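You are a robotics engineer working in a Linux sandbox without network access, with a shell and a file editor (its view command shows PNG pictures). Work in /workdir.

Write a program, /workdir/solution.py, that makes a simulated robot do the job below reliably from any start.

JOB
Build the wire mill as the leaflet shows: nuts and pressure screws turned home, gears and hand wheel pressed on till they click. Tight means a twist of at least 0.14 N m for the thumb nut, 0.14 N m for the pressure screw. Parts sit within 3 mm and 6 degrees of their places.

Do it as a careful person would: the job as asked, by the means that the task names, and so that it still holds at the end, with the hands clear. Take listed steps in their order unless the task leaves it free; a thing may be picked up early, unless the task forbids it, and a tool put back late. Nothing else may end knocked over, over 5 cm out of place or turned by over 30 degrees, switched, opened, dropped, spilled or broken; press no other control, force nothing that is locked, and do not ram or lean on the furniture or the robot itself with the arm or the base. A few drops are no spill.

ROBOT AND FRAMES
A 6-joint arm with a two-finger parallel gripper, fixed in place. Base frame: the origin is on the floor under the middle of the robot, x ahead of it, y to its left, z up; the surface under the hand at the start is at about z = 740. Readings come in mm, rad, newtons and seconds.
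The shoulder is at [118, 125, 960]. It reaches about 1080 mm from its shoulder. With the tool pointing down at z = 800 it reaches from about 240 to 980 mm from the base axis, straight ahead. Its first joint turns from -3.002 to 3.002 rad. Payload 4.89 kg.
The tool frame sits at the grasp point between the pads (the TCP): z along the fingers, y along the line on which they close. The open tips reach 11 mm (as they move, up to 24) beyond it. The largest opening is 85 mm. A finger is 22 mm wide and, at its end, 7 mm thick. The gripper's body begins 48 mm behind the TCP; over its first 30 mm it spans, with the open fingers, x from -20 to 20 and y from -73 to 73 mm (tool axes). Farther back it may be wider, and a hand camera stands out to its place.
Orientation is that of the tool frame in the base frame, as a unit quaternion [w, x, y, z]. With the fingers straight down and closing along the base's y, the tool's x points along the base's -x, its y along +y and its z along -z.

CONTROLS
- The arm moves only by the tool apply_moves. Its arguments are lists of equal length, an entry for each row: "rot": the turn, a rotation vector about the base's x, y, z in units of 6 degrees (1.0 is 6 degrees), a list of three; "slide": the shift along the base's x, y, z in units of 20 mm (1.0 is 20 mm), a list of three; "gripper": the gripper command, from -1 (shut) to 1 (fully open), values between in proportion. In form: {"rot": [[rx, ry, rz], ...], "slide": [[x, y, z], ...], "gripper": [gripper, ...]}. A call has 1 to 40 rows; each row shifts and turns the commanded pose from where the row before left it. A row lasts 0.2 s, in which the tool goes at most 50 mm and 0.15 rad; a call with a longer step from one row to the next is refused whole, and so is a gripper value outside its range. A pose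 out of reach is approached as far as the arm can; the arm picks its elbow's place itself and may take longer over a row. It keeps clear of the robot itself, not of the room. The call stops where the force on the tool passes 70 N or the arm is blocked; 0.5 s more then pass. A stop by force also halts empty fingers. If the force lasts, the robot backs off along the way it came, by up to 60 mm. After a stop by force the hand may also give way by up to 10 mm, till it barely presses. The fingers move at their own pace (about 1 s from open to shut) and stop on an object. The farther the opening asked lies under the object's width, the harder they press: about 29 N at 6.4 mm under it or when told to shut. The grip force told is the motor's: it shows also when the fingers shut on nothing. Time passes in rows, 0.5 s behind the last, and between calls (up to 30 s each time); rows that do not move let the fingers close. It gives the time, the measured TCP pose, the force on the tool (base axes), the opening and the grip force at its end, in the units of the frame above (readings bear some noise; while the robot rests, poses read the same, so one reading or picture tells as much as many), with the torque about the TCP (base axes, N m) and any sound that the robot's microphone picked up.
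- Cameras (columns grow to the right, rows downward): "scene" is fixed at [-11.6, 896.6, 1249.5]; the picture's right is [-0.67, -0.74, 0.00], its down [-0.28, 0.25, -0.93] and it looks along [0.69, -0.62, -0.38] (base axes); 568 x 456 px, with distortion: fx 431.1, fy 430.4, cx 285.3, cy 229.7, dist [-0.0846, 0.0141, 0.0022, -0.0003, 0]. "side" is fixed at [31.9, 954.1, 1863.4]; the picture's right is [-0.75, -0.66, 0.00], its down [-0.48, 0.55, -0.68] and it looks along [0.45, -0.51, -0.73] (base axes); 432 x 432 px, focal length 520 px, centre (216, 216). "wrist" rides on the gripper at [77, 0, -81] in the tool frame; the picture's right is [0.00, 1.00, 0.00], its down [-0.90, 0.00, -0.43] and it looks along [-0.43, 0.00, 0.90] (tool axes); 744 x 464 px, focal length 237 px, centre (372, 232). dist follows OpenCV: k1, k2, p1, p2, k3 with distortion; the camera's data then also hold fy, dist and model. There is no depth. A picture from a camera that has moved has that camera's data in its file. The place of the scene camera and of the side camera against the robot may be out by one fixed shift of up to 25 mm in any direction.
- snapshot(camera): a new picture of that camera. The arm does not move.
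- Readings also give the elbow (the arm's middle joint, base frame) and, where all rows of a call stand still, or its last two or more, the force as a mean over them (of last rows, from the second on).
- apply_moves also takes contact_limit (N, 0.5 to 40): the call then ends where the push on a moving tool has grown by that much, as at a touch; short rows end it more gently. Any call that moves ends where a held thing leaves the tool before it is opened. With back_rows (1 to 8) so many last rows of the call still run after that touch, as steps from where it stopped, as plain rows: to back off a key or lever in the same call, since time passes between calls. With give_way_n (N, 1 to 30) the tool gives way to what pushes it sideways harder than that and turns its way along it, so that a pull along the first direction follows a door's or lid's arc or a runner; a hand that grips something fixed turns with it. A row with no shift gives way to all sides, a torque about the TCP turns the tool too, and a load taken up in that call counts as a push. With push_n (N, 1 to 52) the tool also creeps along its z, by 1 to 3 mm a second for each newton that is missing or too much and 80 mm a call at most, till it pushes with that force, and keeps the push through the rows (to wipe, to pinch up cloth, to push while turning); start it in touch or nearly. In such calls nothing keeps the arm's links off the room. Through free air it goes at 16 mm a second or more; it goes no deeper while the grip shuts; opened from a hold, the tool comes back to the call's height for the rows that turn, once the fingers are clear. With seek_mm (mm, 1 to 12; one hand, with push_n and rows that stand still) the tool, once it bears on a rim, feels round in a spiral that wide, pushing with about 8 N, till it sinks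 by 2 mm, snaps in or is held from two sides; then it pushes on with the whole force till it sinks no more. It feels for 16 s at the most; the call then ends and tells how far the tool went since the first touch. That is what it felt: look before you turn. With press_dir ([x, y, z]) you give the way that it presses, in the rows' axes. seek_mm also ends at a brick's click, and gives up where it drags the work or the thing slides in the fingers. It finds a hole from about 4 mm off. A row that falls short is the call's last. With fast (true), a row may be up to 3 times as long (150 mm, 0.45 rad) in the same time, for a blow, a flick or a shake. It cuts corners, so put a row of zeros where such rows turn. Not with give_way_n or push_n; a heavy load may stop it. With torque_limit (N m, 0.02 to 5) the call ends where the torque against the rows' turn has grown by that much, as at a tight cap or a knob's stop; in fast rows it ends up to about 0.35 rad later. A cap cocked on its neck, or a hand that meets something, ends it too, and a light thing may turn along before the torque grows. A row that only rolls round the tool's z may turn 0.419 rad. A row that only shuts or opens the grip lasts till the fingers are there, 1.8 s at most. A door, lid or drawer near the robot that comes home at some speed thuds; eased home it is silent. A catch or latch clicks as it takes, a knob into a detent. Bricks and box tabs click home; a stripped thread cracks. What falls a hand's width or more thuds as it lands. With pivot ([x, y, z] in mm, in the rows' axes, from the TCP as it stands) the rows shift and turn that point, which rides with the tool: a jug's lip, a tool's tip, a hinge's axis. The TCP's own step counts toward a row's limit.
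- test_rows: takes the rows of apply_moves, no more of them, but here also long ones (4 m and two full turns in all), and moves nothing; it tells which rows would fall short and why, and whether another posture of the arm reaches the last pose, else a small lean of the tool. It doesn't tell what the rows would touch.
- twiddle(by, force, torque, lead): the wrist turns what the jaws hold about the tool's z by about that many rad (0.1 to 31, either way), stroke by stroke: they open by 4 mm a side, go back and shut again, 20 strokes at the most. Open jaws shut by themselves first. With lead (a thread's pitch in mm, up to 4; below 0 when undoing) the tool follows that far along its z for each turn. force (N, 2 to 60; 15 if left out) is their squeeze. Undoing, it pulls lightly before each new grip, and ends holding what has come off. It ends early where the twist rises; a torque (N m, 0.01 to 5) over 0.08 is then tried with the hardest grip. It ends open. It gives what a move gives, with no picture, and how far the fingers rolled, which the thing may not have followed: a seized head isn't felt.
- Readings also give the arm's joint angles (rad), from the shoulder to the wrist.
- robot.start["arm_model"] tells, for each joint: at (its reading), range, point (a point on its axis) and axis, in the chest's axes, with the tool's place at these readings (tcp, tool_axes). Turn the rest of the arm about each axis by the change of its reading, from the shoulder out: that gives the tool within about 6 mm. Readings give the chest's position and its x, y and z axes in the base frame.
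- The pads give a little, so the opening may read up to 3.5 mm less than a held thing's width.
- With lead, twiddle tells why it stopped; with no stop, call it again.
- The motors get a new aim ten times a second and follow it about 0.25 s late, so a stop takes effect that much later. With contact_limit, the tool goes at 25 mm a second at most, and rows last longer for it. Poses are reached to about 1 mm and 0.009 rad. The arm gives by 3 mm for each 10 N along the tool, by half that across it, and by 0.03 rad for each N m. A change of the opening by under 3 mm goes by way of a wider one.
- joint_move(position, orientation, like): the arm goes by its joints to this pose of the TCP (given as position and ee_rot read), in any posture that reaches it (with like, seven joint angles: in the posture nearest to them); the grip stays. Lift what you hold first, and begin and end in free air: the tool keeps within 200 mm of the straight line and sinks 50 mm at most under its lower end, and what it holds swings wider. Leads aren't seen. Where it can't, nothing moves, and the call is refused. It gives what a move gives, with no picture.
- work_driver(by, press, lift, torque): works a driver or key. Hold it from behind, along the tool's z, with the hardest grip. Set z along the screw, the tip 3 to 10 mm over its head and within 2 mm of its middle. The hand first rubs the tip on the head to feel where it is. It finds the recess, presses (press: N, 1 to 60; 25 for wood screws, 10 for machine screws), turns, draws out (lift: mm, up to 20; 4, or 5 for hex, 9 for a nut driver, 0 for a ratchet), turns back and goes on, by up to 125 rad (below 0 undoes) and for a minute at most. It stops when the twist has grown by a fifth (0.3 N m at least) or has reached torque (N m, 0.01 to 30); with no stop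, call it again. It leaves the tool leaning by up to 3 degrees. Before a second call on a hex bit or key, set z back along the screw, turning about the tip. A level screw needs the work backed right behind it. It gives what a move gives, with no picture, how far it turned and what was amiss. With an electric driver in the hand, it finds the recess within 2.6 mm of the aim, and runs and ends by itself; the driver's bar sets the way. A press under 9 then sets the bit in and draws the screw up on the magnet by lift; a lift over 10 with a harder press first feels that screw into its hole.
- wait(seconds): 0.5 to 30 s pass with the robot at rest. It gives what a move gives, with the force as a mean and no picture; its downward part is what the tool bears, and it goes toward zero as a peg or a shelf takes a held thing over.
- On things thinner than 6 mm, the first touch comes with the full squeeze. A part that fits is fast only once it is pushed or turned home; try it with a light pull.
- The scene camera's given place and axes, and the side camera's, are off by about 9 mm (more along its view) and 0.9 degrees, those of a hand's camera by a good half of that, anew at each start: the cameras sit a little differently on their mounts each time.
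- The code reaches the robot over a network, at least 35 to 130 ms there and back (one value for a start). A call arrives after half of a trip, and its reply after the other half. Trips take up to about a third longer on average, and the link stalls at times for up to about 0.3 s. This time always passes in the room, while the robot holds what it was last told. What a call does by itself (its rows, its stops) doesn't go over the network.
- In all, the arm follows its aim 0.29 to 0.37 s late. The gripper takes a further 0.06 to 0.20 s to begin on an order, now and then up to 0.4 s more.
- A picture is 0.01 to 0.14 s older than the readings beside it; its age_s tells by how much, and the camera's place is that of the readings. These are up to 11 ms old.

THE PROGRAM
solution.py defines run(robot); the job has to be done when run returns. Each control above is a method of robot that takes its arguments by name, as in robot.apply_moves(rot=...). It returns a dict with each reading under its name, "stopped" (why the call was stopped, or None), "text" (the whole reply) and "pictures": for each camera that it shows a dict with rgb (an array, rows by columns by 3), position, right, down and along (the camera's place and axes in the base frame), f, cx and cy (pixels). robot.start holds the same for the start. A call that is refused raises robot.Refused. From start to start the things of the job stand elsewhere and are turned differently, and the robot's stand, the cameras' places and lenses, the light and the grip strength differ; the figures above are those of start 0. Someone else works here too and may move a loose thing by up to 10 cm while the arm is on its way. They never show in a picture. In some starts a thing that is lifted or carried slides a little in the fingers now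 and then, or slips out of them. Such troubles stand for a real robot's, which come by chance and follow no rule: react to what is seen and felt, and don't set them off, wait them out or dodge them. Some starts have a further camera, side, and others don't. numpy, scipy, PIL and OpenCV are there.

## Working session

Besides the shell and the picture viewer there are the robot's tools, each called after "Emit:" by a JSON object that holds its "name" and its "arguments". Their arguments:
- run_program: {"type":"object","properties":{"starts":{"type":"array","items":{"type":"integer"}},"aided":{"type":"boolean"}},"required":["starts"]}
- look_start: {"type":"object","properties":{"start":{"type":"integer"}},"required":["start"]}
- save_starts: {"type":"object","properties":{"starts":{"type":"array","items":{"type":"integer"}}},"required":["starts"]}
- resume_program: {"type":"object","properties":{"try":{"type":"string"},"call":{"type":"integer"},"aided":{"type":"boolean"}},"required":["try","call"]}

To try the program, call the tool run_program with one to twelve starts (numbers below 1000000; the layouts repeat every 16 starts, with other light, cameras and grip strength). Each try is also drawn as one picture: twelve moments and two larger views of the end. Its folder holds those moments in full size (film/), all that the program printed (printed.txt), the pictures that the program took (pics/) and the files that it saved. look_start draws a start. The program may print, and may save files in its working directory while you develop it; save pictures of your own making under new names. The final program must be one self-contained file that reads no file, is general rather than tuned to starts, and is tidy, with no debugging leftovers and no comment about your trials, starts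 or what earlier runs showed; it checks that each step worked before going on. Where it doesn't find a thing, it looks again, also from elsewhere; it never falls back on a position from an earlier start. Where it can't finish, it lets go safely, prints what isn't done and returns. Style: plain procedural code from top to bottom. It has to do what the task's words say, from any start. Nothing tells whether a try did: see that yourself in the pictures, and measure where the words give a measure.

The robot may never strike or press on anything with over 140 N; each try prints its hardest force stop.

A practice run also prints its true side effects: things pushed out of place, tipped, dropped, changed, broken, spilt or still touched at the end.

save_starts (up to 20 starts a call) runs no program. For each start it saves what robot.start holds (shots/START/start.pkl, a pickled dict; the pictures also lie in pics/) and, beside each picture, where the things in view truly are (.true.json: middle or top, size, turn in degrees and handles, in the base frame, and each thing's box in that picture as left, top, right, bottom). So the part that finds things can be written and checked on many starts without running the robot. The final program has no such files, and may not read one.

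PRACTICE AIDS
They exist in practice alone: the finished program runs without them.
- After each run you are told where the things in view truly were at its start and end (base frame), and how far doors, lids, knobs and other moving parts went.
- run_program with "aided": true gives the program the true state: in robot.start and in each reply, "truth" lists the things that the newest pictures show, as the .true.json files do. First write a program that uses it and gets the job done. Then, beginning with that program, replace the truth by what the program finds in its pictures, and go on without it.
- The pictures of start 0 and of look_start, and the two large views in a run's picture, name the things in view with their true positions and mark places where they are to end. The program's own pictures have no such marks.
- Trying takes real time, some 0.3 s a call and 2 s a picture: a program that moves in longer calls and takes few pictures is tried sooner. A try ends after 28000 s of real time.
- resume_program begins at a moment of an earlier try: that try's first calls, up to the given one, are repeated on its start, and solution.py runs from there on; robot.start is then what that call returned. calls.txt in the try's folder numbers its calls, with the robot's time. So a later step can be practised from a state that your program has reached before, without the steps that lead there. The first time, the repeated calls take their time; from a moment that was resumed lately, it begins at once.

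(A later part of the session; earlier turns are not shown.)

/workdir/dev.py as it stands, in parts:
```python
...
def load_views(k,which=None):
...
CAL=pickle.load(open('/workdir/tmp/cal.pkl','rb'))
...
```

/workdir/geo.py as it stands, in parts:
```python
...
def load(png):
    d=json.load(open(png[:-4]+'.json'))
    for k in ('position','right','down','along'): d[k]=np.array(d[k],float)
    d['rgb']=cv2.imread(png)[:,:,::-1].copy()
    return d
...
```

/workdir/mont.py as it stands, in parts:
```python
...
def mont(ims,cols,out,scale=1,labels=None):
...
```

```bash
cd /workdir && cat src/b_shapes.py src/c_sight.py
```

```text
# ---------------------------------------------------------------- shapes
# A shape is a set of convex solids, with points along its sharp edges and along the axes of its round sides.

TABLE = -12.0
BOARD = np.array([(-195, -380, TABLE), (105, 360, 0)])


def shape(step=2.5):
    return Bag(step=step, solids=[], edges=[], sides=[])


def samples(s, length):
    n = max(1, round(length / s.step))
    return [((i + 0.5) / n, length / n) for i in range(n)]


def line(s, a, b):
    a, way = np.array(a, float), np.subtract(b, a)
    s.edges += [[*(a + u * way), *unit(way), size] for u, size in samples(s, np.linalg.norm(way))]


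def arc(s, r, z, at=np.eye(4), start=0, end=360, share=1.0):
    for u, size in samples(s, r * np.radians(end - start)):
        out = turn(Z, start + u * (end - start))
        s.edges.append([*apply(at, r * out[:, 0] + z * Z), *at[:3, :3] @ out[:, 1], size * share])


def corners(low, high):
    return np.array(list(product(*zip(low, high))), float)


def box(s, low, high, edges=True):
    c = corners(low, high)
    s.solids.append(c)
    for a, b in combinations(c, 2):
        if edges and np.count_nonzero(a - b) == 1:
            line(s, a, b)


def rod(s, r, z0, z1, at=np.eye(4), rims=None):
    ring = np.array([r * turn(Z, a)[:, 0] for a in range(0, 360, 20)])
    s.solids.append(apply(at, np.vstack([ring + z0 * Z, ring + z1 * Z])))
    for z in (z0, z1) if rims is None else rims:
        arc(s, r, z, at)
    s.sides += [[*apply(at, (z0 + u * (z1 - z0)) * Z), *at[:3, 2], side * r, size]
                for u, size in samples(s, z1 - z0) for side in (1, -1)]


def toothed(s, root, tip, z0, z1):
    rod(s, tip, z0, z1, rims=())
    s.solids[-1][:, :2] *= root / tip
    s.outer = s.solids[-1] * (tip / root, tip / root, 1)
    for r, z in product((root, tip), (z0, z1)):
        arc(s, r, z, share=0.35)


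def planes_of(solids):
    """The faces of convex solids as an array of plane equations, 20 for each solid."""
    return np.array([np.resize(np.unique(ConvexHull(c).equations.round(5), axis=0), (20, 4)) for c in solids])


def surface(solids, step):
    points = []
    for c in solids:
        for a, b, d in c[ConvexHull(c).simplices]:
            n = int(max(np.linalg.norm([b - a, d - a, d - b], axis=1)) / step * 1.5) + 1
            i, j = np.triu_indices(n + 1)
            points.append(a + np.outer(i / n, b - a) + np.outer((n - j) / n, d - a))
    points = np.vstack(points)
    return points[np.unique((points / step).round(), axis=0, return_index=True)[1]]


def finish(s, **more):
    s.edges, s.sides = np.reshape(s.edges, (-1, 7)), np.reshape(s.sides, (-1, 8))
    s.planes = planes_of(s.solids)
    solids = s.solids + ([s.outer] if hasattr(s, "outer") else [])
    s.skin = surface(solids, max(2.5, s.step * 0.6))
    s.hull = np.vstack(solids)[ConvexHull(np.vstack(solids)).vertices]
    s.radius = np.linalg.norm(s.hull, axis=1).max()
    s.sketches = {}
    vars(s).update(more)
    return s


def block_shape(height, notches):
    """A slider with an H-shaped plan; notches holds 1 for a half bore on top and -1 for one below."""
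    s, h, r = shape(), height / 2, 7.4
    half_bore = pose(R=turn(Y, 90))
    for sx, sy in product((1, -1), (1, -1)):
        plan = np.array([(0, 12.4), (8.5, 12.4), (8.5, 16.8), (11.3, 16.8)]) * (sx, sy)
        box(s, (*plan[1], -h), (*plan[3], h), edges=False)
        for p in plan[1:]:
            line(s, (*p, -h), (*p, h))
        for side in (1, -1):
            path = [*plan, (11.3 * sx, r * sy * (side in notches))] + [(0, r * sy)] * (side in notches)
            for a, b in zip(path, path[1:]):
                line(s, (*a, side * h), (*b, side * h))
    for side, x in product(notches, (11.3, -11.3)):
        arc(s, r, x, shifted(half_bore, side * (h + 0.4) * Z), 93 - 90 * side - 180, 87 - 90 * side)
    cuts = [(-12.4, 0), (-r, 0), (-5.2, 4.9), (0, 7), (5.2, 4.9), (r, 0), (12.4, 0)]
    for pair in zip(cuts, cuts[1:]):
        s.solids.append(np.array([(x, y, side * (h - depth * (side in notches)))
                                  for x in (11.3, -11.3) for y, depth in pair for side in (1, -1)]))
    return s


def frame_shape():
    s = shape(5)
    box(s, (-53.5, -64, 0), (53.5, 64, 11))
    box(s, (-26, -34, 11), (26, 34, 28))
    for sy in (1, -1):
        box(s, (-13, 34 * sy, 11), (13, 50 * sy, 33.5), edges=False)
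        for y in (34, 50):
            line(s, (-13, y * sy, 33.5), (13, y * sy, 33.5))
        for sx in (1, -1):
            box(s, (13 * sx, 34 * sy, 11), (29 * sx, 50 * sy, 110.4))
            r, top = (3, 136) if sx == sy else (2.5, 117.5)
            rod(s, r, 110.4, top, pose((21 * sx, 42 * sy, 0)), rims=[top])
    return s


def board_shape():
    s = shape(12)
    box(s, BOARD[0], BOARD[1], edges=False)
    mat = [(-192, -377, 0), (102, -377, 0), (102, 357, 0), (-192, 357, 0)]
    for a, b in zip(mat, mat[1:] + mat):
        line(s, a, b)
    return s


def holder_shape(*sizes):
    """Blocks on the board, each given by its middle, its half lengths and its height."""
    s = shape(5)
    for x, y, dx, dy, height in sizes:
        box(s, (x - dx, y - dy, 0), (x + dx, y + dy, height))
    return s


def leaflet_shape():
    s = shape(12)
    box(s, (-148.5, -210, -3), (148.5, 210, 0))
    return s


def pad_edges():
    """Edge rows of the wide open finger pads, in the tool frame."""
    s = shape(2)
    for side in (1, -1):
        line(s, (-7, 42.5 * side, 10.45), (7, 42.5 * side, 10.45))
        for x, y in ((-10.3, 42.5), (10.8, 44.35), (10.8, 49.55)):
            line(s, (x, y * side, -22), (x, y * side, 5))
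    return np.array(s.edges)


def nut_shape():
    s = shape(2)
    rod(s, 11.0, -3, 6.8)
    rod(s, 7, -6.8, -3)
    for z in (-6.8, 6.8):
        arc(s, 3.1, z)
    return s


def plate_shape():
    s = shape(4)
    box(s, (-28.9, -53.7, -10), (28.9, 53.7, -0.4))
    rod(s, 8, -0.4, 21.5)
    rod(s, 4.8, 21.5, 39)
    for x, y, z in product((-21, 0, 21), (-42, 42), (-10, -0.4)):
        arc(s, 3.3 if x else 4.36, z, pose((x, y, 0)))
    return s


def roll_shape(steps):
    """A roll with its gear end along z; steps gives the radius and the end of each seat."""
    s, z = shape(3.5), 54.5
    rod(s, 16, -29, 29)
    rod(s, 7, -54.5, -29)
    rod(s, 7, 29, z)
    for r, end in steps:
        rod(s, r, z, end)
        z = end
    return s


def gear_shape():
    s = shape()
    toothed(s, 14.6, 18, -7, 7)
    for z in (-7, 7):
        arc(s, 5.7, z)
    return s


def wheel_shape():
    s = shape(4)
    rod(s, 36, -4.5, 4.5)
    rod(s, 11, -6.2, 10)
    rod(s, 4.5, 4.5, 36.4, pose((31, 0, 0)))
    for z in (-6.2, 10):
        arc(s, 4.15, z)
    return s


def screw_shape():
    s = shape(3)
    toothed(s, 24.7, 27.2, -5, 5)
    rod(s, 8.9, 5, 6.4, rims=[6.4])
    rod(s, 4, -40.2, -5)
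    return s


def pinion_shape():
    s = shape()
    toothed(s, 14.4, 17, -18, -8.3)
    rod(s, 8.8, -8.3, 19.5)
    rod(s, 4, -28, 28, pose((0, 0, 12.8), turn(Y, 90)))
    arc(s, 5, -18)
    return s


# ---------------------------------------------------------------- the hand

def tip_reach(gap):
    """How far the fingertips stand out beyond the TCP."""
    return np.sqrt(57.1 ** 2 - (gap / 2 - 5) ** 2) - 32.7


def hand_boxes(gap, closed=None):
    """Boxes round the hand as (low, high) corners in the tool frame, taking in the way from gap to closed."""
    closed = gap if closed is None else closed
    inner, h, t = closed / 2, gap / 2, tip_reach(closed)
    finger = [((-11, inner, t - 38), (11, h + 7.3, t)), ((-7.5, inner + 7, t - 38), (7.5, h + 13.7, t - 6.3)),
              ((-14, inner, t - 60), (14, h + 15, t - 38)), ((-14, inner, t - 60), (14, h + 32, t - 43)),
              ((-17, max(inner, 6), -62), (17, min(75, h + 46), t - 58)), ((-19.5, 6, -92), (19.5, 75, -62))]
    other = [((a[0], -b[1], a[2]), (b[0], -a[1], b[2])) for a, b in finger]
    return np.array(finger + other + [((-15, -42, -101), (15, 42, -48)), ((-38, -40, -200), (38, 40, -101)),
                                      ((-54, -18, -118), (-31, 18, -82)), ((37, -16, -125), (97, 16, -82))])


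def carried(planes, T):
    """Plane equations taken along by a pose."""
    normals = planes[..., :3] @ T[:3, :3].T
    return np.concatenate([normals, planes[..., 3:] - (normals @ T[:3, 3])[..., None]], axis=-1)


# ---------------------------------------------------------------- pictures and edges

def view_of(picture):
    """A picture of the wrist camera with what is needed to measure in it."""
    axes = Rotation.from_matrix(np.transpose([picture[k] for k in ("right", "down", "along")])).as_matrix()
    rgb = np.asarray(picture["rgb"], np.uint8)
    tones = cv2.GaussianBlur(np.sqrt(rgb.astype(np.float32) + 8) * 2000, (0, 0), 0.6).astype(np.uint16)
    return Bag(rig=pose(picture["position"], axes), tool=S.mill @ S.tool, rgb=rgb, tones=tones, f=picture["f"],
               centre=np.array([picture["cx"], picture["cy"]]) - 0.5, size=np.array(rgb.shape[1::-1]),
               fingers=[corners(*b) for b in hand_boxes(S.gap)[:-3]])


def snapshot():
    return view_of(S.robot.snapshot(camera="wrist")["pictures"]["wrist"])


def camera(view):
    return inv(S.mill) @ view.rig @ S.mount


def project(view, points):
    """Pixels and depths of points."""
    c = apply(inv(camera(view)), points)
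    depth = np.maximum(c[..., 2], 1.0)
    return c[..., :2] / depth[..., None] * view.f + view.centre, depth


def hidden(planes, points, eye, skin=0.15):
    """Which points have one of the solids between them and the eye."""
    flat = planes.reshape(-1, 4).T.astype(np.float32)
    a = (np.float32(points) @ flat[:3] + flat[3] + np.float32(skin)).reshape(len(points), *planes.shape[:2])
    b = (np.float32(eye - points) @ flat[:3] + np.float32(1e-6)).reshape(a.shape)
    t = -a / np.where(b == 0, np.float32(1e-9), b)
    return (np.where(b < 0, t, 0).max(2) < np.where(b >= 0, t, 1).min(2)).any(1)


def outline(s, eye):
    """The edge points of a shape that an eye sees, in the shape's frame: places, directions and lengths."""
    centre, axis, r = s.sides[:, :3], s.sides[:, 3:6], s.sides[:, 6:7]
    out = eye - centre - axis * np.sum((eye - centre) * axis, axis=1, keepdims=True)
    k = abs(r) / (np.linalg.norm(out, axis=1, keepdims=True) + 1e-9)
    limb = centre + abs(r) * k * unit(out) + r * np.sqrt(abs(1 - k * k)) * np.cross(axis, unit(out))
    rows = np.vstack([s.edges, np.hstack([limb, axis, s.sides[:, 7:]])[k[:, 0] < 1]])
    return rows[~hidden(s.planes, rows[:, :3], eye)]


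def screens(view, centre, radius, but):
    """The solids of the hand and of other things that may hide something round a centre."""
    if not hasattr(view, "planes"):
        view.planes = planes_of(view.fingers)
    eye = camera(view)[:3, 3]
    planes = [carried(view.planes, inv(S.mill) @ view.tool)]
    for thing in S.things:
        if thing is not but and thing.pose is not None:
            p = thing.pose[:3, 3]
            along = np.clip((p - eye) @ unit(centre - eye), 0, np.linalg.norm(centre - eye))
            if np.linalg.norm(eye + along * unit(centre - eye) - p) < radius + thing.shape.radius:
                planes.append(carried(thing.shape.planes, thing.pose))
    return np.vstack(planes)


def seen_edges(s, T, view, but):
    """The rows of outline that show in a view when the shape stands at T."""
    eye = camera(view)[:3, 3]
    rows = outline(s, apply(inv(T), eye))
    uv, depth = project(view, apply(T, rows[:, :3]))
    rows = rows[(depth > 30) & (uv > 4).all(1) & (uv < view.size - 5).all(1)]
    return rows[~hidden(screens(view, T[:3, 3], s.radius, but), apply(T, rows[:, :3]), eye, 0.6)]


def find_edges(view, uv, normal, span):
    """Look across each predicted edge for the real one: its offset in pixels, its contrast and how well it runs."""
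    steps = np.arange(-span - 1, span + 1.01, 0.5)
    along = normal[:, ::-1] * (1, -1)
    grid = uv[:, None, None] + steps[:, None, None] * normal[:, None, None] + [[-1], [0], [1]] * along[:, None, None]
    strip = cv2.remap(view.tones, np.float32(grid).reshape(len(uv), -1, 2), None, cv2.INTER_CUBIC,
                      borderMode=cv2.BORDER_REPLICATE).reshape(len(uv), -1, 3, 3).astype(np.float32) / 100
    mean = (strip[:, :, 0] + strip[:, :, 1] + strip[:, :, 2]) / 3
    slope = np.linalg.norm(mean[:, 2:] - mean[:, :-2], axis=2)
    peaks = slope[:, 1:-1] * ((slope[:, 1:-1] >= slope[:, :-2]) & (slope[:, 1:-1] > slope[:, 2:]))
    i, n = (np.sqrt(peaks) * np.exp(-(steps[2:-2] / span) ** 2)).argmax(1), np.arange(len(uv))
    a, b, c = slope[n, i], slope[n, i + 1], slope[n, i + 2]
    offset = steps[i + 2] + 0.5 * np.clip(0.5 * (a - c) / np.minimum(a - 2 * b + c, -1e-6), -1, 1)
    across = np.linalg.norm(strip[n, i + 2, 2] - strip[n, i + 2, 0], axis=1) / 2
    return offset, peaks[n, i], b * b / (b * b + 4 * across * across + 1e-6)


def measure(view, rows, T, span):
    """Compare edge rows of a shape at T with a view."""
    points = apply(T, rows[:, :3])
    uv, depth = project(view, points)
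    run = (project(view, points + 0.1 * rows[:, 3:6] @ T[:3, :3].T)[0] - uv) * 10
    normal = unit(run[:, ::-1] * (-1, 1))
    offset, contrast, straight = find_edges(view, uv, normal, span)
    R = camera(view)[:3, :3]
    pull = np.c_[normal * view.f, -np.sum(normal * (uv - view.centre), axis=1)] / depth[:, None] @ R.T
    return Bag(points=points, uv=uv, pull=pull, offset=offset, contrast=contrast, straight=straight,
               pixels=np.linalg.norm(run, axis=1) * rows[:, 6])


def nudge(T, step):
    return pose(T[:3, 3] + step[:3], Rotation.from_rotvec(step[3:]).as_matrix() @ T[:3, :3])


def best_step(J, measured, span, gone):
    """The robust least squares step onto measured edges, held back by the way that is gone already."""
    offset, step = np.concatenate([m.offset for m in measured]), np.zeros(len(gone))
    weight = np.concatenate([np.minimum(m.pixels, 5) * m.straight / (1 + 100 / (m.contrast ** 2 + 1e-6))
                             for m in measured])
    for k in (0.6, 0.4, 0.3, 0.2, 0.2):
        JW = J.T * (weight / (1 + ((offset - J @ step) / (k * span)) ** 2))
        step = np.linalg.solve(JW @ J + np.eye(len(gone)), JW @ offset - gone)
    return step


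def fit(s, T, views, spans=(4, 3, 2, 1.5), slack=(5, 5, 5, 15, 15, 15), axes=np.eye(3), but=None):
    """Move a shape onto its edges in the views. slack: how far it may be from T, in mm and degrees along axes."""
    basis, gone = block_diag(axes, axes) * np.r_[slack[:3], np.radians(slack[3:])], np.zeros(6)
    for i, span in enumerate(spans):
        if i % 3 == 0:
            seen = [(view, rows) for view in views for rows in [seen_edges(s, T, view, but)] if len(rows) > 3]
        if not seen:
            break
        measured = [measure(view, rows, T, span) for view, rows in seen]
        J = np.vstack([np.hstack([m.pull, np.cross(m.points - T[:3, 3], m.pull)]) for m in measured])
        step = best_step(J @ basis, measured, span, gone)
        T, gone = nudge(T, basis @ step), gone + step
    return T


def agreement(s, T, views, but=None):
    """How many pixels of a shape's edges should show in the views, and how many of them do."""
    due = found = 0.0
    for view in views:
        rows = seen_edges(s, T, view, but)
        if len(rows):
            m = measure(view, rows, T, 2)
            due += m.pixels.sum()
            found += m.pixels @ (m.straight * m.contrast ** 2 / (m.contrast ** 2 + 25) / (1 + (m.offset / 0.9) ** 4))
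    return due, found


# ---------------------------------------------------------------- searching for a shape

SPIRAL = np.array([turn(Z, 137.508 * i) @ turn(Y, np.degrees(np.arccos(1 - (i + 0.5) / 60))) @ Z for i in range(120)])


def sketch(s, k):
    """64 evenly spread edge rows of a shape, as seen from the k-th direction of SPIRAL."""
    if k not in s.sketches:
        rows = outline(s, SPIRAL[k] * max(220, 2 * s.radius))
        total = np.cumsum(rows[:, 6])
        s.sketches[k] = np.c_[rows[np.searchsorted(total, (np.arange(64) + 0.5) / 64 * total[-1]), :6],
                              np.full(64, total[-1] / 64)]
    return s.sketches[k]


def edge_maps(view, middle, half, cell):
    """How much each cell round a pixel looks like an edge, for 8 directions of its normal."""
    size = int(2 * half * cell) + 1
    crop = cv2.warpAffine(view.tones, np.c_[np.eye(2), half * cell - middle], (size, size),
                          borderMode=cv2.BORDER_REPLICATE).astype(np.float32) / 100
    gx, gy = cv2.Sobel(crop, -1, 1, 0) / 8, cv2.Sobel(crop, -1, 0, 1) / 8
    xx, xy, yy = [cv2.GaussianBlur(g.sum(2), (0, 0), 0.6) for g in (gx * gx, gx * gy, gy * gy)]
    maps, disc = [], np.ones((int(cell / 1.5) * 2 + 1,) * 2, np.uint8)
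    for a in np.arange(8) * np.pi / 8:
        c, s = float(np.cos(a)), float(np.sin(a))
        across = c * c * xx + 2 * c * s * xy + s * s * yy
        edge = cv2.GaussianBlur(cv2.dilate(across / (across + 6 * (xx + yy - across) + 40), disc), (0, 0), 0.5 * cell)
        edge = cv2.warpAffine(edge, np.c_[np.eye(2) / cell, [0, 0]], (2 * half + 1,) * 2)
        maps.append(edge - 0.5 * cv2.GaussianBlur(edge, (0, 0), 3) - 0.15)
    return np.array(maps)


def search(s, views, poses, shifts, keep=5):
    """Try every pose with every shift in the views; returns the best few that differ from each other."""
    poses, scores = np.array(poses), np.zeros((len(poses), len(shifts)), np.float32)
    R, middle = poses[:, :3, :3], poses[:, :3, 3].mean(0)
    for view in views:
        towards = np.einsum("hij,hi->hj", R, camera(view)[:3, 3] - poses[:, :3, 3])
        rows = np.array([sketch(s, k) for k in (towards @ SPIRAL.T).argmax(1)])
        points = rows[..., :3] @ R.transpose(0, 2, 1) + poses[:, None, :3, 3]
        uv, (centre, depth) = project(view, points)[0], project(view, middle)
        run = (project(view, points + 0.1 * rows[..., 3:6] @ R.transpose(0, 2, 1))[0] - uv) * 10
        cell = np.clip(s.radius / 16 * view.f / depth, 1, 4)
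        cells, moves = (uv - centre) / cell, (project(view, middle + shifts)[0] - centre) / cell
        moves = np.clip(moves, -40, 40).round().astype(int)
        cells = np.clip(cells, -70, 70).round().astype(int)
        half = abs(cells).max() + abs(moves).max() + 1
        maps, n = edge_maps(view, centre, half, cell).ravel(), 2 * half + 1
        bins = (np.arctan2(run[..., 0], -run[..., 1]) * 8 / np.pi).round().astype(int) % 8
        index = ((bins * n + cells[..., 1] + half) * n + cells[..., 0] + half).astype(np.int32)
        moves, back = np.unique((moves @ (1, n)).astype(np.int32), return_inverse=True)
        weight = np.float32(np.linalg.norm(run, axis=2) * rows[..., 6] * ((uv > 0) & (uv < view.size)).all(2))
        for h in range(len(poses)):
            scores[h] += (weight[h] @ maps.take(index[h, :, None] + moves))[back]
    best = []
    for h in np.argsort(-scores.max(1)):
        T = shifted(poses[h], shifts[scores[h].argmax()])
        if all(mismatch(s, T, other) > 0.25 * s.radius for other in best):
            best.append(T)
        if len(best) == keep:
            break
    return best


def grid(reach, step, heights=(0,)):
    steps = np.arange(-round(reach / step), round(reach / step) + 1) * step
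    return np.array([(x, y, z) for x in steps for y in steps for z in heights if np.hypot(x, y) <= reach + step / 2])


def twin(s, T, near):
    """Of the poses that look the same as T, the one that is turned least from near."""
    if s.round:
        options = [swing(near[:3, 2], T[:3, :3] @ F[:, 2]) @ near[:3, :3] for F in s.twins]
    else:
        options = [T[:3, :3] @ F for F in s.twins]
    return pose(T[:3, 3], max(options, key=lambda R: np.sum(R * near[:3, :3])))


def mismatch(s, A, B):
    """The farthest that a corner of a shape moves between two poses."""
    return np.linalg.norm(apply(twin(s, A, B), s.hull) - apply(B, s.hull), axis=1).max()
```

```bash
cd /workdir && cat src/d_find.py src/e_parts.py dev.py
```

```text
# ---------------------------------------------------------------- finding the mill

HALF_TURNS = [np.eye(3), turn(Z, 180), turn(X, 180), turn(Y, 180)]
FRAME = finish(frame_shape(), round=False, twins=HALF_TURNS[:2])
MAT = finish(board_shape())
SEAT = np.repeat([4, 0.015], 3)  # how far a camera may sit off its given place, in mm and rad


def align(views):
    """Set the mill's place and the wrist camera's seat roughly, so that all views of the mill's frame agree."""
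    marks, mill = [], S.mill
    for view in views:
        T = search(FRAME, [view], [np.eye(4)], grid(30, 2.5), 1)[0]
        T = fit(FRAME, T, [view], (8, 6, 4, 3, 2), (15, 15, 15, 3, 3, 3))
        marks.append(project(view, apply(T, FRAME.skin[::200]))[0])

    def errors(x):
        S.mill, S.mount = mill @ pose(x[:3], turn(Z, x[3])), nudge(np.eye(4), x[4:] * SEAT)
        return np.r_[np.ravel([project(v, FRAME.skin[::200])[0] - uv for v, uv in zip(views, marks)]), x[4:]]

    errors(least_squares(errors, np.zeros(10), loss="soft_l1").x)


def calibrate(views, spans):
    """Refine the mill's place and the camera's seat on the edges of the frame, the mat and the finger pads."""
    seen = [(v, seen_edges(s, np.eye(4), v, None), False) for v in views for s in (FRAME, MAT)]
    seen += [(v, pad_edges(), True) for v in views]
    for span in spans:
        measured, J = [], []
        for view, rows, in_hand in [entry for entry in seen if len(entry[1])]:
            m, C = measure(view, rows, inv(S.mill) @ view.tool if in_hand else np.eye(4), span), camera(view)
            of_mill = np.c_[m.pull, np.cross(m.points, m.pull)[:, 2] / 50] * (not in_hand) * 20
            of_seat = -np.c_[m.pull @ C[:3, :3], np.cross(m.points - C[:3, 3], m.pull) @ C[:3, :3]] * SEAT
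            measured.append(m)
            J.append(np.c_[of_mill, of_seat])
        gone = np.r_[np.zeros(4), np.r_[S.mount[:3, 3], rotvec(S.mount[:3, :3])] / SEAT]
        step = best_step(np.vstack(J), measured, span, gone)
        S.mill = S.mill @ pose(step[:3] * 20, turn(Z, np.degrees(step[3] * 0.4)))
        S.mount = S.mount @ nudge(np.eye(4), step[4:] * SEAT)


# ---------------------------------------------------------------- the parts and how they may lie

def distinct(s, rotations, degrees):
    """Those of the rotations that make the shape look different from each other."""
    kept = np.zeros((0, 3, 3))
    for R in rotations:
        same = R @ np.array(s.twins)
        close = kept[:, :, 2] @ same[:, :, 2].T if s.round else (np.einsum("aij,bij->ab", kept, same) - 1) / 2
        if not (close > np.cos(np.radians(degrees))).any():
            kept = np.concatenate([kept, R[None]])
    return kept


def rests(s):
    """The directions in a shape that point up when it lies still on a level surface."""
    mass = np.average([c.mean(0) for c in s.solids], axis=0, weights=[ConvexHull(c).volume for c in s.solids])
    ups = []
    for up in -np.unique(ConvexHull(s.hull).equations[:, :3].round(4), axis=0):
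        near = np.array([swing(Z, up) @ turn(Z, a) @ turn(X, 5) @ Z for a in range(0, 360, 30)] + [unit(up)])
        heights = ((mass - s.hull) @ near.T).max(0)
        if heights[-1] < heights.min() + 0.02:
            ups.append(unit(up))
    return np.array(ups)


def kind(s, colour, twins, round=False):
    finish(s, colour=colour, round=round, twins=[HALF_TURNS[i] for i in twins])
    s.rests = rests(s)
    s.flat = distinct(s, [turn(Z, yaw) @ swing(up, Z) for up in s.rests for yaw in range(0, 360, 10)], 7)
    return s


KINDS = {"bearing": kind(block_shape(16.6, [1]), "gold", [0, 1]),
         "red block": kind(block_shape(32.5, [1, -1]), "red", [0, 1, 2, 3]),
         "black block": kind(block_shape(22.5, [-1]), "black", [0, 1]),
         "top plate": kind(plate_shape(), "blue", [0, 1]),
         "pinion": kind(pinion_shape(), "gold", [0, 1]),
         "thumb nut": kind(nut_shape(), "gold", [0], True),
         "pressure screw": kind(screw_shape(), "steel", [0], True),
         "grooved roll": kind(roll_shape([(5.5, 72.7), (4, 90)]), "steel", [0], True),
         "plain roll": kind(roll_shape([(5.5, 70)]), "steel", [0], True),
         "white gear": kind(gear_shape(), "white", [0, 2], True),
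         "black gear": kind(gear_shape(), "black", [0, 2], True),
         "hand wheel": kind(wheel_shape(), "black", [0])}


def ground(points):
    """The height of the board or the table under points."""
    return np.where(((points[..., :2] > BOARD[0, :2]) & (points[..., :2] < BOARD[1, :2])).all(-1), 0.0, TABLE)


def lowest(s, R):
    return (s.hull @ R[2]).min()


def standing(s, R, xy, level):
    return pose((xy[0], xy[1], level - lowest(s, R)), R)


def lying_flat(s, T, within):
    """The pose nearest to T in which the shape rests level on the board or the table, if one is that near."""
    ups = s.rests @ T[:3, :3].T
    up = ups[ups[:, 2].argmax()]
    if s.round:
        side = unit(np.cross(Z, T[:3, 2]) + 1e-6)
        leans = np.degrees(np.arccos(np.clip(s.rests[:, 2], -1, 1))) - angle(T[:3, 2], Z)
        up = turn(side, -leans[abs(leans).argmin()]) @ Z
    R = swing(up, Z) @ T[:3, :3]
    for level in (0, TABLE):
        flat = standing(s, R, T[:2, 3], level)
        if mismatch(s, flat, T) < within:
            return flat
    return None


def tilted_guesses(s, xy):
    """Poses that lean on a rim of the board, if one is near."""
    poses = []
    for (axis, out), (side, sign) in product(enumerate((X, Y)), enumerate((-1, 1))):
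        if abs(xy[axis] - BOARD[side, axis] - 8 * sign) < s.radius + 4:
            poses += [standing(s, turn(np.cross(Z, sign * out), lean) @ R, xy, TABLE)
                      for lean in (18, 31, 44) for R in s.flat if s.round or abs(R[2, 2]) > 0.9]
    return poses


def judge(s, T, views, but):
    """How well the views and the ground bear out a pose: a score that grows with the evidence, and a share."""
    due, found = agreement(s, T, views, but)
    points = apply(T, s.skin)
    sunk = min((ground(points) - points[:, 2]).max(), max(TABLE - points[:, 2].min(), buried(points)))
    doubt = 1 / (1 + (max(0.0, sunk - 1) / 3) ** 2)
    return found * doubt - 0.35 * due, found * doubt / (due + 40)


def buried(points):
    """How deep points reach into the board."""
    return np.minimum(points - (BOARD[0] - 50 * Z), BOARD[1] - points).min(1).max()


def settle(s, T, views, but=None, spans=(5, 4, 3, 2, 1.5)):
    """Fit a pose to the views, lying flat where that is as good. Returns its score, its share and the pose."""
    T = fit(s, T, views, spans, but=but)
    free, flat = (*judge(s, T, views, but), T), lying_flat(s, T, 3.0)
    if flat is None:
        return free
    flat = fit(s, flat, views, (2, 1.5), (3, 3, 1e-3, 1e-3, 1e-3, 10), but=but)
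    score, share = judge(s, flat, views, but)
    return (max(score, free[0]), share, flat) if share > free[1] - 0.04 else free


def best_views(views, p, n, but=None):
    """The n views that show a place largest and from different sides."""
    marks, options, chosen = p + grid(10, 10), [], []
    for view in views:
        eye, (uv, depth) = camera(view)[:3, 3], project(view, marks)
        clear = (uv > 12).all(1) & (uv < view.size - 12).all(1) & (depth > 40)
        if clear.mean() > 0.6:
            clear &= ~hidden(screens(view, p, 12, but), marks, eye)
            options.append([clear.mean() ** 3 / np.linalg.norm(eye - p), unit(eye - p), view, clear.mean()])
    options = [option for option in options if option[3] > 0.5]
    while options and len(chosen) < n:
        options.sort(key=lambda option: option[0])
        _, direction, view, _ = options.pop()
        chosen.append(view)
        for option in options:
            option[0] *= min(1, 0.5 + angle(option[1], direction) / 50)
    return chosen


def identify(s, p, views, anyhow=False, but=None):
    """The best pose for a shape near a point, as settle gives it. anyhow tries all turns and heights."""
    reach, step = 10 + s.radius / 8, s.radius / 11
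    if anyhow:
        turns = distinct(s, [swing(up, Z) if yaw == 0 else turn(Z, yaw) @ swing(up, Z)
                             for up in SPIRAL for yaw in range(0, 360, 18)], 14)
        groups = [([pose(p, R) for R in turns], grid(reach - 2, 1.4 * step, np.arange(-3, 4) * 1.4 * step))]
    else:
        levels = np.unique(ground(p + grid(reach + 6, 4)))
        groups = [([standing(s, R, p, 0) for R in s.flat], grid(reach, step, levels)),
                  (tilted_guesses(s, p), grid(reach, step))]
    guesses = [T for poses, shifts in groups if poses for T in search(s, views[:3], poses, shifts, 4)]
    return max((settle(s, T, views, but) for T in guesses), key=lambda result: result[0])
"""offline harness: exec(open('dev.py').read())"""
import os; os.environ['OPENBLAS_NUM_THREADS']='1'
import sys,glob,json,pickle,time; sys.path.insert(0,'/workdir')
for _f in sorted(glob.glob('/workdir/src/*.py')): exec(compile(open(_f).read(),_f,'exec'))
import geo; from mont import mont
np.set_printoptions(precision=2,suppress=True,linewidth=170)
NOM=pose((77,0,-81),np.array([[0,1,0],[-.90,0,-.43],[-.43,0,.90]]).T)
def rundir(k): return glob.glob(f'/workdir/runs/01[01]_start{k}')[0]
def start_of(k): return pickle.load(open(f'/workdir/shots/{k}/start.pkl','rb'))
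def truth_of(k):
    d=json.load(open(glob.glob(f'/workdir/shots/{k}/**/*scene.true.json',recursive=True)[0])); return d['things'] if isinstance(d,dict) else d
def true_mill(k):
    g=[t for t in truth_of(k) if t['name']=='black steel gear'][0]; R=turn(Z,g['yaw']); return pose(np.array(g['centre'])-R@[-150,-285,15],R)
def rig_of(p): return pose(p['position'],Rotation.from_matrix(np.transpose([p[k] for k in('right','down','along')])).as_matrix())
def mount_of(st):
    w,x,y,z=st['ee_rot']; return inv(pose(st['position'],Rotation.from_quat([x,y,z,w]).as_matrix()))@rig_of(st['pictures']['wrist'])
def load_views(k,which=None):
    st=start_of(k); N=mount_of(st); d=rundir(k); fs=sorted(glob.glob(d+'/pics/*_wrist.png'))[1:]
    L=[l.split() for l in open(d+'/printed.txt') if l.startswith('PIC')]; V=[]
    for i,(f,l) in enumerate(zip(fs,L)):
        if which is not None and i not in which: continue
        p=geo.load(f); S.tool=inv(S.mill)@rig_of(p)@inv(N); S.gap=85; v=view_of(p); v.tag=l[1]
        if l[2][0]=='[': v.at=np.array(json.loads(l[2]))
        V.append(v)
    return V
def overlay(s,T,view,k=3,pad=8,but=None,size=None):
    rows=seen_edges(s,T,view,but)
    if len(rows)==0: return np.zeros((20,20,3),np.uint8)
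    m=measure(view,rows,T,2); lo=np.maximum(m.uv.min(0).astype(int)-pad,0); hi=m.uv.max(0).astype(int)+pad
    im=view.rgb[lo[1]:hi[1],lo[0]:hi[0],::-1]
    if size: k=size/max(im.shape[:2])
    im=cv2.resize(im,None,fx=k,fy=k,interpolation=cv2.INTER_CUBIC)
    for q,e,g in zip(m.uv,m.offset,m.contrast):
        cv2.circle(im,tuple((((q-lo+.5)*k-.5)*16).astype(int)),14,(0,255,0) if abs(e)<.8 and g>4 else (255,0,255),-1,cv2.LINE_AA,4)
    return im[::-1,::-1].copy()
def allrows(s,eye):
    s.edges, s.sides = np.reshape(s.edges, (-1, 7)), np.reshape(s.sides, (-1, 8))
    centre, axis, r = s.sides[:, :3], s.sides[:, 3:6], s.sides[:, 6:7]
    out = eye - centre - axis * np.sum((eye - centre) * axis, axis=1, keepdims=True)
    k = abs(r) / (np.linalg.norm(out, axis=1, keepdims=True) + 1e-9)
    limb = centre + abs(r) * k * unit(out) + r * np.sqrt(abs(1 - k * k)) * np.cross(axis, unit(out))
    return np.vstack([s.edges, np.hstack([limb, axis, s.sides[:, 7:]])])
def pfit(build,x,data,spans=(5,3,2,2,1.5),free=None,hand=True):
    """data: (mill,mount,T,view)"""
    x=dict(x); free=free or list(x)
    for span in spans:
        s=build(Bag(**x)); pl=planes_of(s.solids); alt=[build(Bag(**{**x,f:x[f]+1e-4})) for f in free]; J=[];o=[];W=[]
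        for S.mill,S.mount,T,v in data:
            eye=camera(v)[:3,3]; e=apply(inv(T),eye); rows=allrows(s,e); P=apply(T,rows[:,:3]); uv,d=project(v,P)
            ok=~hidden(pl,rows[:,:3],e)&(d>30)&(uv>4).all(1)&(uv<v.size-5).all(1)
            if hand: ok&=~hidden(screens(v,T[:3,3],400,None),P,eye,.6)
            if ok.sum()<3: continue
            m=measure(v,rows[ok],T,span)
            J.append(np.array([np.sum(((allrows(a,e)-rows)[ok,:3]@T[:3,:3].T)*m.pull,1)/1e-4 for a in alt]).T); o.append(m.offset); W.append(np.minimum(m.pixels,5)*m.straight*m.contrast**2/(m.contrast**2+100))
        J=np.vstack(J);o=np.concatenate(o);W=np.concatenate(W);st=np.zeros(len(free))
        for k in(.6,.4,.3,.2,.2):
            JW=J.T*(W/(1+((o-J@st)/(k*span))**2)); st=np.linalg.solve(JW@J+np.eye(len(free))*.3,JW@o)
        for f,d in zip(free,st): x[f]+=d
    print(' '.join(f'{f}={x[f]:.2f}' for f in free),'| med',np.median(abs(o[W>.5])).round(2)); return x
TN={'bronze_bearing':'bearing','red_spring_block':'red block','black_pressure_block':'black block','top_plate':'top plate','brass_pinion':'pinion','thumb_nut':'thumb nut','pressure_screw':'pressure screw','hand_wheel':'hand wheel','black_steel_gear':'black gear'}
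CAL=pickle.load(open('/workdir/tmp/cal.pkl','rb'))
def desc(T): return f'{T[:3,3].round(1)} z{T[:3,2].round(2)} x{T[:3,0].round(2)}'
```

View /workdir/start0/pics/000_scene.png

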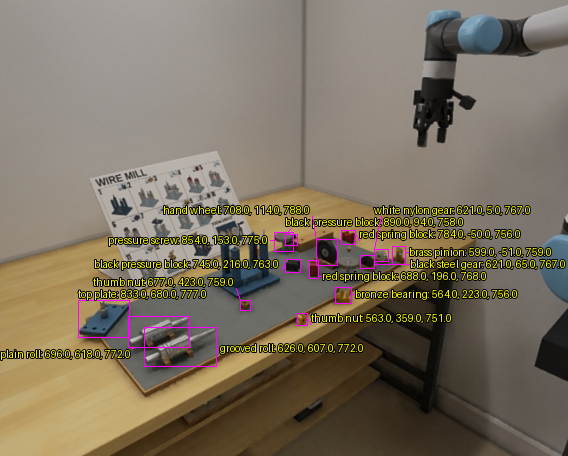

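```bash
cd /workdir && cat collect.py; cat tmp/t6.py; cat tmp/t8.py | head -50; ls tmp runs; python -c "
import json,glob
d=json.load(open(glob.glob('shots/0/**/*scene.true.json',recursive=True)[0]))
d=d['things'] if isinstance(d,dict) else d
for t in d: print(t)
"
```

```text
import sys,time,json
exec(open('/workdir/src/a_arm.py').read())
CAM=np.array([77,0,-81.])
def view(target,dist,yaw,lean,off):
    R=hand(yaw,lean); d=R@np.array([-np.sin(np.radians(off)),0,np.cos(np.radians(off))])
    return pose(np.array(target)-d*dist-R@CAM,R)
def snap(tag,c='wrist'):
    t=time.time(); S.robot.snapshot(camera=c); print('PIC',tag,c,S.reply['time_s'],round(time.time()-t,1),round(time.time()-S.t0),S.gap)
def hop(T,z):
    g=[]
    if S.tool[2,3]<z-3: g.append(shifted(S.tool,[0,0,z-S.tool[2,3]]))
    if T[2,3]<z-3: g.append(shifted(T,[0,0,z-T[2,3]]))
    st=move(*g,T)
    if st or apart(S.tool,T)[0]>6: print('SHORT',st,apart(S.tool,T),joints(T))
def run(robot):
    S.robot=robot; S.mill=np.eye(4); measure_arm(robot.start); S.t0=time.time(); S.asked=85
    th=robot.start['truth']; th=th['things'] if isinstance(th,dict) else th
    g=[t for t in th if t['name']=='black steel gear'][0]
    R=turn(Z,g['yaw']); S.mill=pose(np.array(g['centre'])-R@[-150,-285,15],R); take(robot.start)
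    print('MILL',S.mill[:3,3],g['yaw'],S.arm,joints(S.tool),robot.start['joint angles'])
    F=[0,0,70]
    for i,(yaw,lean,dist,off) in enumerate([(0,10,260,5),(0,40,200,0),(-80,30,200,3),(80,30,200,3),(150,0,230,15)]):
        T=view(F,dist,yaw,lean,off); T[2,3]=max(T[2,3],160)
        hop(T,160); snap('cal')
    for x,ys in ((-130,(-380,-190,0,190,380)),(40,(380,190,0,-190,-380))):
        for y in ys:
            for lean in range(0,45,5):
                T=pose([x-3*lean,y,195],hand(0,lean))
                if reachable(T): break
            hop(T,160); snap('over')
    L=[(t['name'],apply(inv(S.mill),t['centre'])) for t in th if t['name'] not in('grooved roll','plain roll','white nylon gear')]
    L.sort(key=lambda a:a[1][1])
    for n,c in L:
        for yaw,lean in ((-35,15),(35,15)):
            for k in range(0,40,5):
                T=view(c,155,yaw*(1-k/80),lean+k,0)
                T[2,3]=max(T[2,3],85 if n!='hand wheel' else 100)
                if abs(T[0,3])<120 and abs(T[1,3])<150: T[2,3]=160
                if reachable(T): break
            near=min(abs(S.tool[1,3]),abs(T[1,3]))<150 or S.tool[1,3]*T[1,3]<0
            hop(T,160 if near else 95); snap(n.replace(' ','_')+' '+json.dumps(c.round(1).tolist()).replace(' ',''))
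    hop(shifted(S.tool,[0,0,100]),160)
t0=__import__('time').time()
exec(open('/workdir/dev.py').read())
print('load',time.time()-t0,{n:(len(s.rests),len(s.flat),len(s.edges),len(s.solids)) for n,s in KINDS.items()})
rng=np.random.default_rng(0); O=[];L=[];R={}
for k in map(int,sys.argv[1:]):
    S.mill,S.mount=CAL[k]; V=load_views(k); S.things=[Bag(shape=FRAME,pose=np.eye(4)),Bag(shape=MAT,pose=np.eye(4))]
    for i in range(15,len(V),2):
        n=TN[V[i].tag]; s=KINDS[n]
        if n in('hand wheel','black gear'): continue
        p=V[i].at+np.r_[rng.uniform(-5,5,2),0]+(Z*17 if n=='pressure screw' else 0); t=time.time()
        W=best_views(V[:15],p,4); sc,sh,T=identify(s,p,W); t=time.time()-t
        W2=best_views(V,p,4); sc2,sh2,T2=identify(s,p,W2); e=mismatch(s,T,T2); R[k,i]=(n,T2,sh2)
        if e>1.2 or sh<.4: print(k,n,len(W),f'{sh:.2f} {sh2:.2f} err {e:.1f} t {t:.1f}',V[i].at,desc(T),desc(T2))
        O.append(overlay(s,T,W2[0],size=170)); L.append(f'{k} {sh:.2f} {e:.1f} {t:.1f}s')
mont(O,11,'tmp/a.png',1,L)
exec(open('/workdir/dev.py').read())
R=pickle.load(open('tmp/poses.pkl','rb')); C={}
def px(v,P):
    uv,d=project(v,P); ok=(d>40)&(uv>2).all(1)&(uv<v.size-3).all(1); ok&=~hidden(screens(v,P.mean(0),400,None),P,camera(v)[:3,3],1)
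    u=uv[ok].round().astype(int); return v.rgb[u[:,1],u[:,0]].astype(float)
rng=np.random.default_rng(0)
for k in range(16):
    S.mill,S.mount=CAL[k]; V=load_views(k,range(15)); S.things=[Bag(shape=FRAME,pose=np.eye(4)),Bag(shape=MAT,pose=np.eye(4))]; ms=[]
    for v in V:
        m=px(v,rng.uniform((-190,-370,0),(100,350,0),(400,3))); mat=np.median(m,0); ms.append(mat)
        def add(n,c): C.setdefault(n,[]).append(np.log((c+6)/(mat+6)))
        add('mat',m[:40]); add('table',px(v,rng.uniform((-240,-450,-12),(-200,420,-12),(60,3)))); add('rim',px(v,rng.uniform((-195,-380,-8),(-195,360,-1),(40,3))))
        add('rack',px(v,rng.uniform((37,-355,3),(37.1,-225,28),(20,3))))
        for n,T,sh,at in R[k]: add(n,px(v,apply(T,KINDS[n].skin[::max(1,len(KINDS[n].skin)//30)]*.6)))
        add('white',px(v,[-150,-345,20]+rng.uniform(-5,5,(20,3)))); add('roll',px(v,[-75,275,22]+rng.uniform(-10,10,(20,3))))
    if k<4: print(np.array(ms)[:,1])
O=[]
for n in C:
    c=np.vstack(C[n]); h=np.histogram2d(-c[:,1],c[:,1]-c[:,2],(130,130),((-1.2,2),(-.6,2)))[0]; h2=np.histogram2d(c[:,1]-c[:,0],c[:,1]-c[:,2],(130,130),((-1.6,1),(-.6,2)))[0]
    im=np.hstack([h,h2]); im=cv2.applyColorMap(cv2.resize((255*(im/im.max())**.3).astype(np.uint8),None,fx=1.7,fy=1.7),cv2.COLORMAP_INFERNO)
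    for a in (0,.5,1,1.5):
        for o in(0,221): cv2.line(im,(o+int((a+.6)*85),0),(o+int((a+.6)*85),221),(90,90,0))
    for a in (-1,-.5,0,.5,1): cv2.line(im,(0,int((a+1.2)*69)),(221,int((a+1.2)*69)),(90,90,0) if a else (200,200,0)); cv2.line(im,(221,int((a+1.6)*85)),(442,int((a+1.6)*85)),(90,90,0) if a else (200,200,0))
    O.append(im)
mont(O,4,'tmp/a.png',1,list(C))
runs:
002_start13
003_start2
004_start2
005_start2
006_start2
007_start2
008_start2
009_start2
010_start0
010_start4
010_start7
010_start9
011_start1
011_start10
011_start11
011_start12
011_start13
011_start14
011_start15
011_start2
011_start3
011_start5
011_start6
011_start8
012_start0

tmp:
a.png
b.png
cal.pkl
cal2.npy
closeups.py
f1.py
f2.py
hand.py
hand2.py
leaf.py
leaf0.png
leaf1.png
leaf2.png
parts.py
poses.pkl
t1.py
t2.py
t3.py
t4.py
t5.py
t6.py
t7.py
t8.py
{'name': 'bronze bearing', 'centre': [564.0, 223.0, 756.0], 'size': [23.0, 34.0, 17.0], 'yaw': 124.0, 'tilt': 24, 'foot_top_z': [740.0, 772.0], 'box': [335, 287, 351, 303]}
{'name': 'bronze bearing', 'centre': [883.0, 219.0, 757.0], 'size': [23.0, 34.0, 17.0], 'yaw': -81.0, 'tilt': 33, 'foot_top_z': [740.0, 775.0]}
{'name': 'red spring block', 'centre': [688.0, 196.0, 768.0], 'size': [23.0, 34.0, 33.0], 'yaw': -138.0, 'tilt': 0, 'foot_top_z': [752.0, 785.0], 'box': [309, 260, 318, 278]}
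{'name': 'red spring block', 'centre': [784.0, -50.0, 756.0], 'size': [23.0, 34.0, 33.0], 'yaw': -91.0, 'tilt': 0, 'foot_top_z': [740.0, 773.0], 'box': [341, 230, 355, 244]}
{'name': 'black pressure block', 'centre': [745.0, 216.0, 763.0], 'size': [23.0, 34.0, 23.0], 'yaw': -60.0, 'tilt': 0, 'foot_top_z': [752.0, 775.0], 'box': [285, 259, 300, 272]}
{'name': 'black pressure block', 'centre': [890.0, 94.0, 758.0], 'size': [23.0, 34.0, 23.0], 'yaw': 96.0, 'tilt': 28, 'foot_top_z': [740.0, 776.0], 'box': [285, 234, 297, 245]}
{'name': 'grooved roll', 'centre': [626.0, 607.0, 772.0], 'size': [32.0, 32.0, 146.0], 'yaw': 0.0, 'tilt': 90, 'foot_top_z': [753.0, 790.0], 'box': [144, 327, 216, 366]}
{'name': 'plain roll', 'centre': [696.0, 618.0, 772.0], 'size': [32.0, 32.0, 125.0], 'yaw': 0.0, 'tilt': 90, 'foot_top_z': [753.0, 790.0], 'box': [128, 316, 189, 347]}
{'name': 'top plate', 'centre': [833.0, 680.0, 777.0], 'size': [108.0, 58.0, 50.0], 'yaw': 131.0, 'tilt': 0, 'foot_top_z': [752.0, 802.0], 'box': [78, 300, 129, 337]}
{'name': 'brass pinion', 'centre': [599.0, -51.0, 759.0], 'size': [30.0, 56.0, 38.0], 'yaw': -136.0, 'tilt': 0, 'foot_top_z': [740.0, 778.0], 'box': [392, 246, 405, 264]}
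{'name': 'black steel gear', 'centre': [621.0, 65.0, 767.0], 'size': [32.0, 32.0, 14.0], 'yaw': 0.0, 'tilt': 90, 'foot_top_z': [748.0, 787.0], 'box': [360, 255, 374, 268]}
{'name': 'white nylon gear', 'centre': [621.0, 5.0, 767.0], 'size': [32.0, 32.0, 14.0], 'yaw': 0.0, 'tilt': 90, 'foot_top_z': [748.0, 787.0], 'box': [374, 249, 388, 261]}
{'name': 'hand wheel', 'centre': [708.0, 114.0, 788.0], 'size': [72.0, 72.0, 43.0], 'yaw': 180.0, 'tilt': 90, 'foot_top_z': [750.0, 825.0], 'box': [316, 239, 337, 265]}
{'name': 'thumb nut', 'centre': [677.0, 423.0, 759.0], 'size': [22.0, 22.0, 14.0], 'yaw': 120.0, 'tilt': 0, 'foot_top_z': [752.0, 766.0], 'box': [240, 300, 250, 310]}
{'name': 'pressure screw', 'centre': [854.0, 153.0, 775.0], 'size': [51.0, 51.0, 45.0], 'yaw': 122.0, 'tilt': 0, 'foot_top_z': [752.0, 797.0], 'box': [274, 232, 293, 251]}
{'name': 'thumb nut', 'centre': [563.0, 359.0, 751.0], 'size': [22.0, 22.0, 14.0], 'yaw': -90.0, 'tilt': 90, 'foot_top_z': [737.0, 764.0], 'box': [297, 313, 307, 325]}
```

```bash
cd /workdir && cat > tmp/t9.py <<'E'
exec(open('/workdir/dev.py').read())
k=int(sys.argv[1]); S.mill,S.mount=CAL[k]; V=load_views(k,range(5,15))
mont([v.rgb[::-1,::-1,::-1].copy() for v in V],3,'tmp/a.png',.8,[str(i) for i in range(10)])
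E
python tmp/t9.py 0; cat mont.py
```

```text
import cv2,numpy as np,sys
def mont(ims,cols,out,scale=1,labels=None):
    ims=[cv2.resize(i,None,fx=scale,fy=scale,interpolation=cv2.INTER_CUBIC if scale>1 else cv2.INTER_AREA) if scale!=1 else i.copy() for i in ims]
    h=max(i.shape[0] for i in ims); w=max(i.shape[1] for i in ims)
    rows=(len(ims)+cols-1)//cols
    M=np.zeros((rows*h,cols*w,3),np.uint8)
    for k,i in enumerate(ims):
        M[k//cols*h:k//cols*h+i.shape[0],k%cols*w:k%cols*w+i.shape[1]]=i
        if labels: cv2.putText(M,str(labels[k]),(k%cols*w+3,k//cols*h+14),0,0.45,(0,255,255),1)
    cv2.imwrite(out,M)
```

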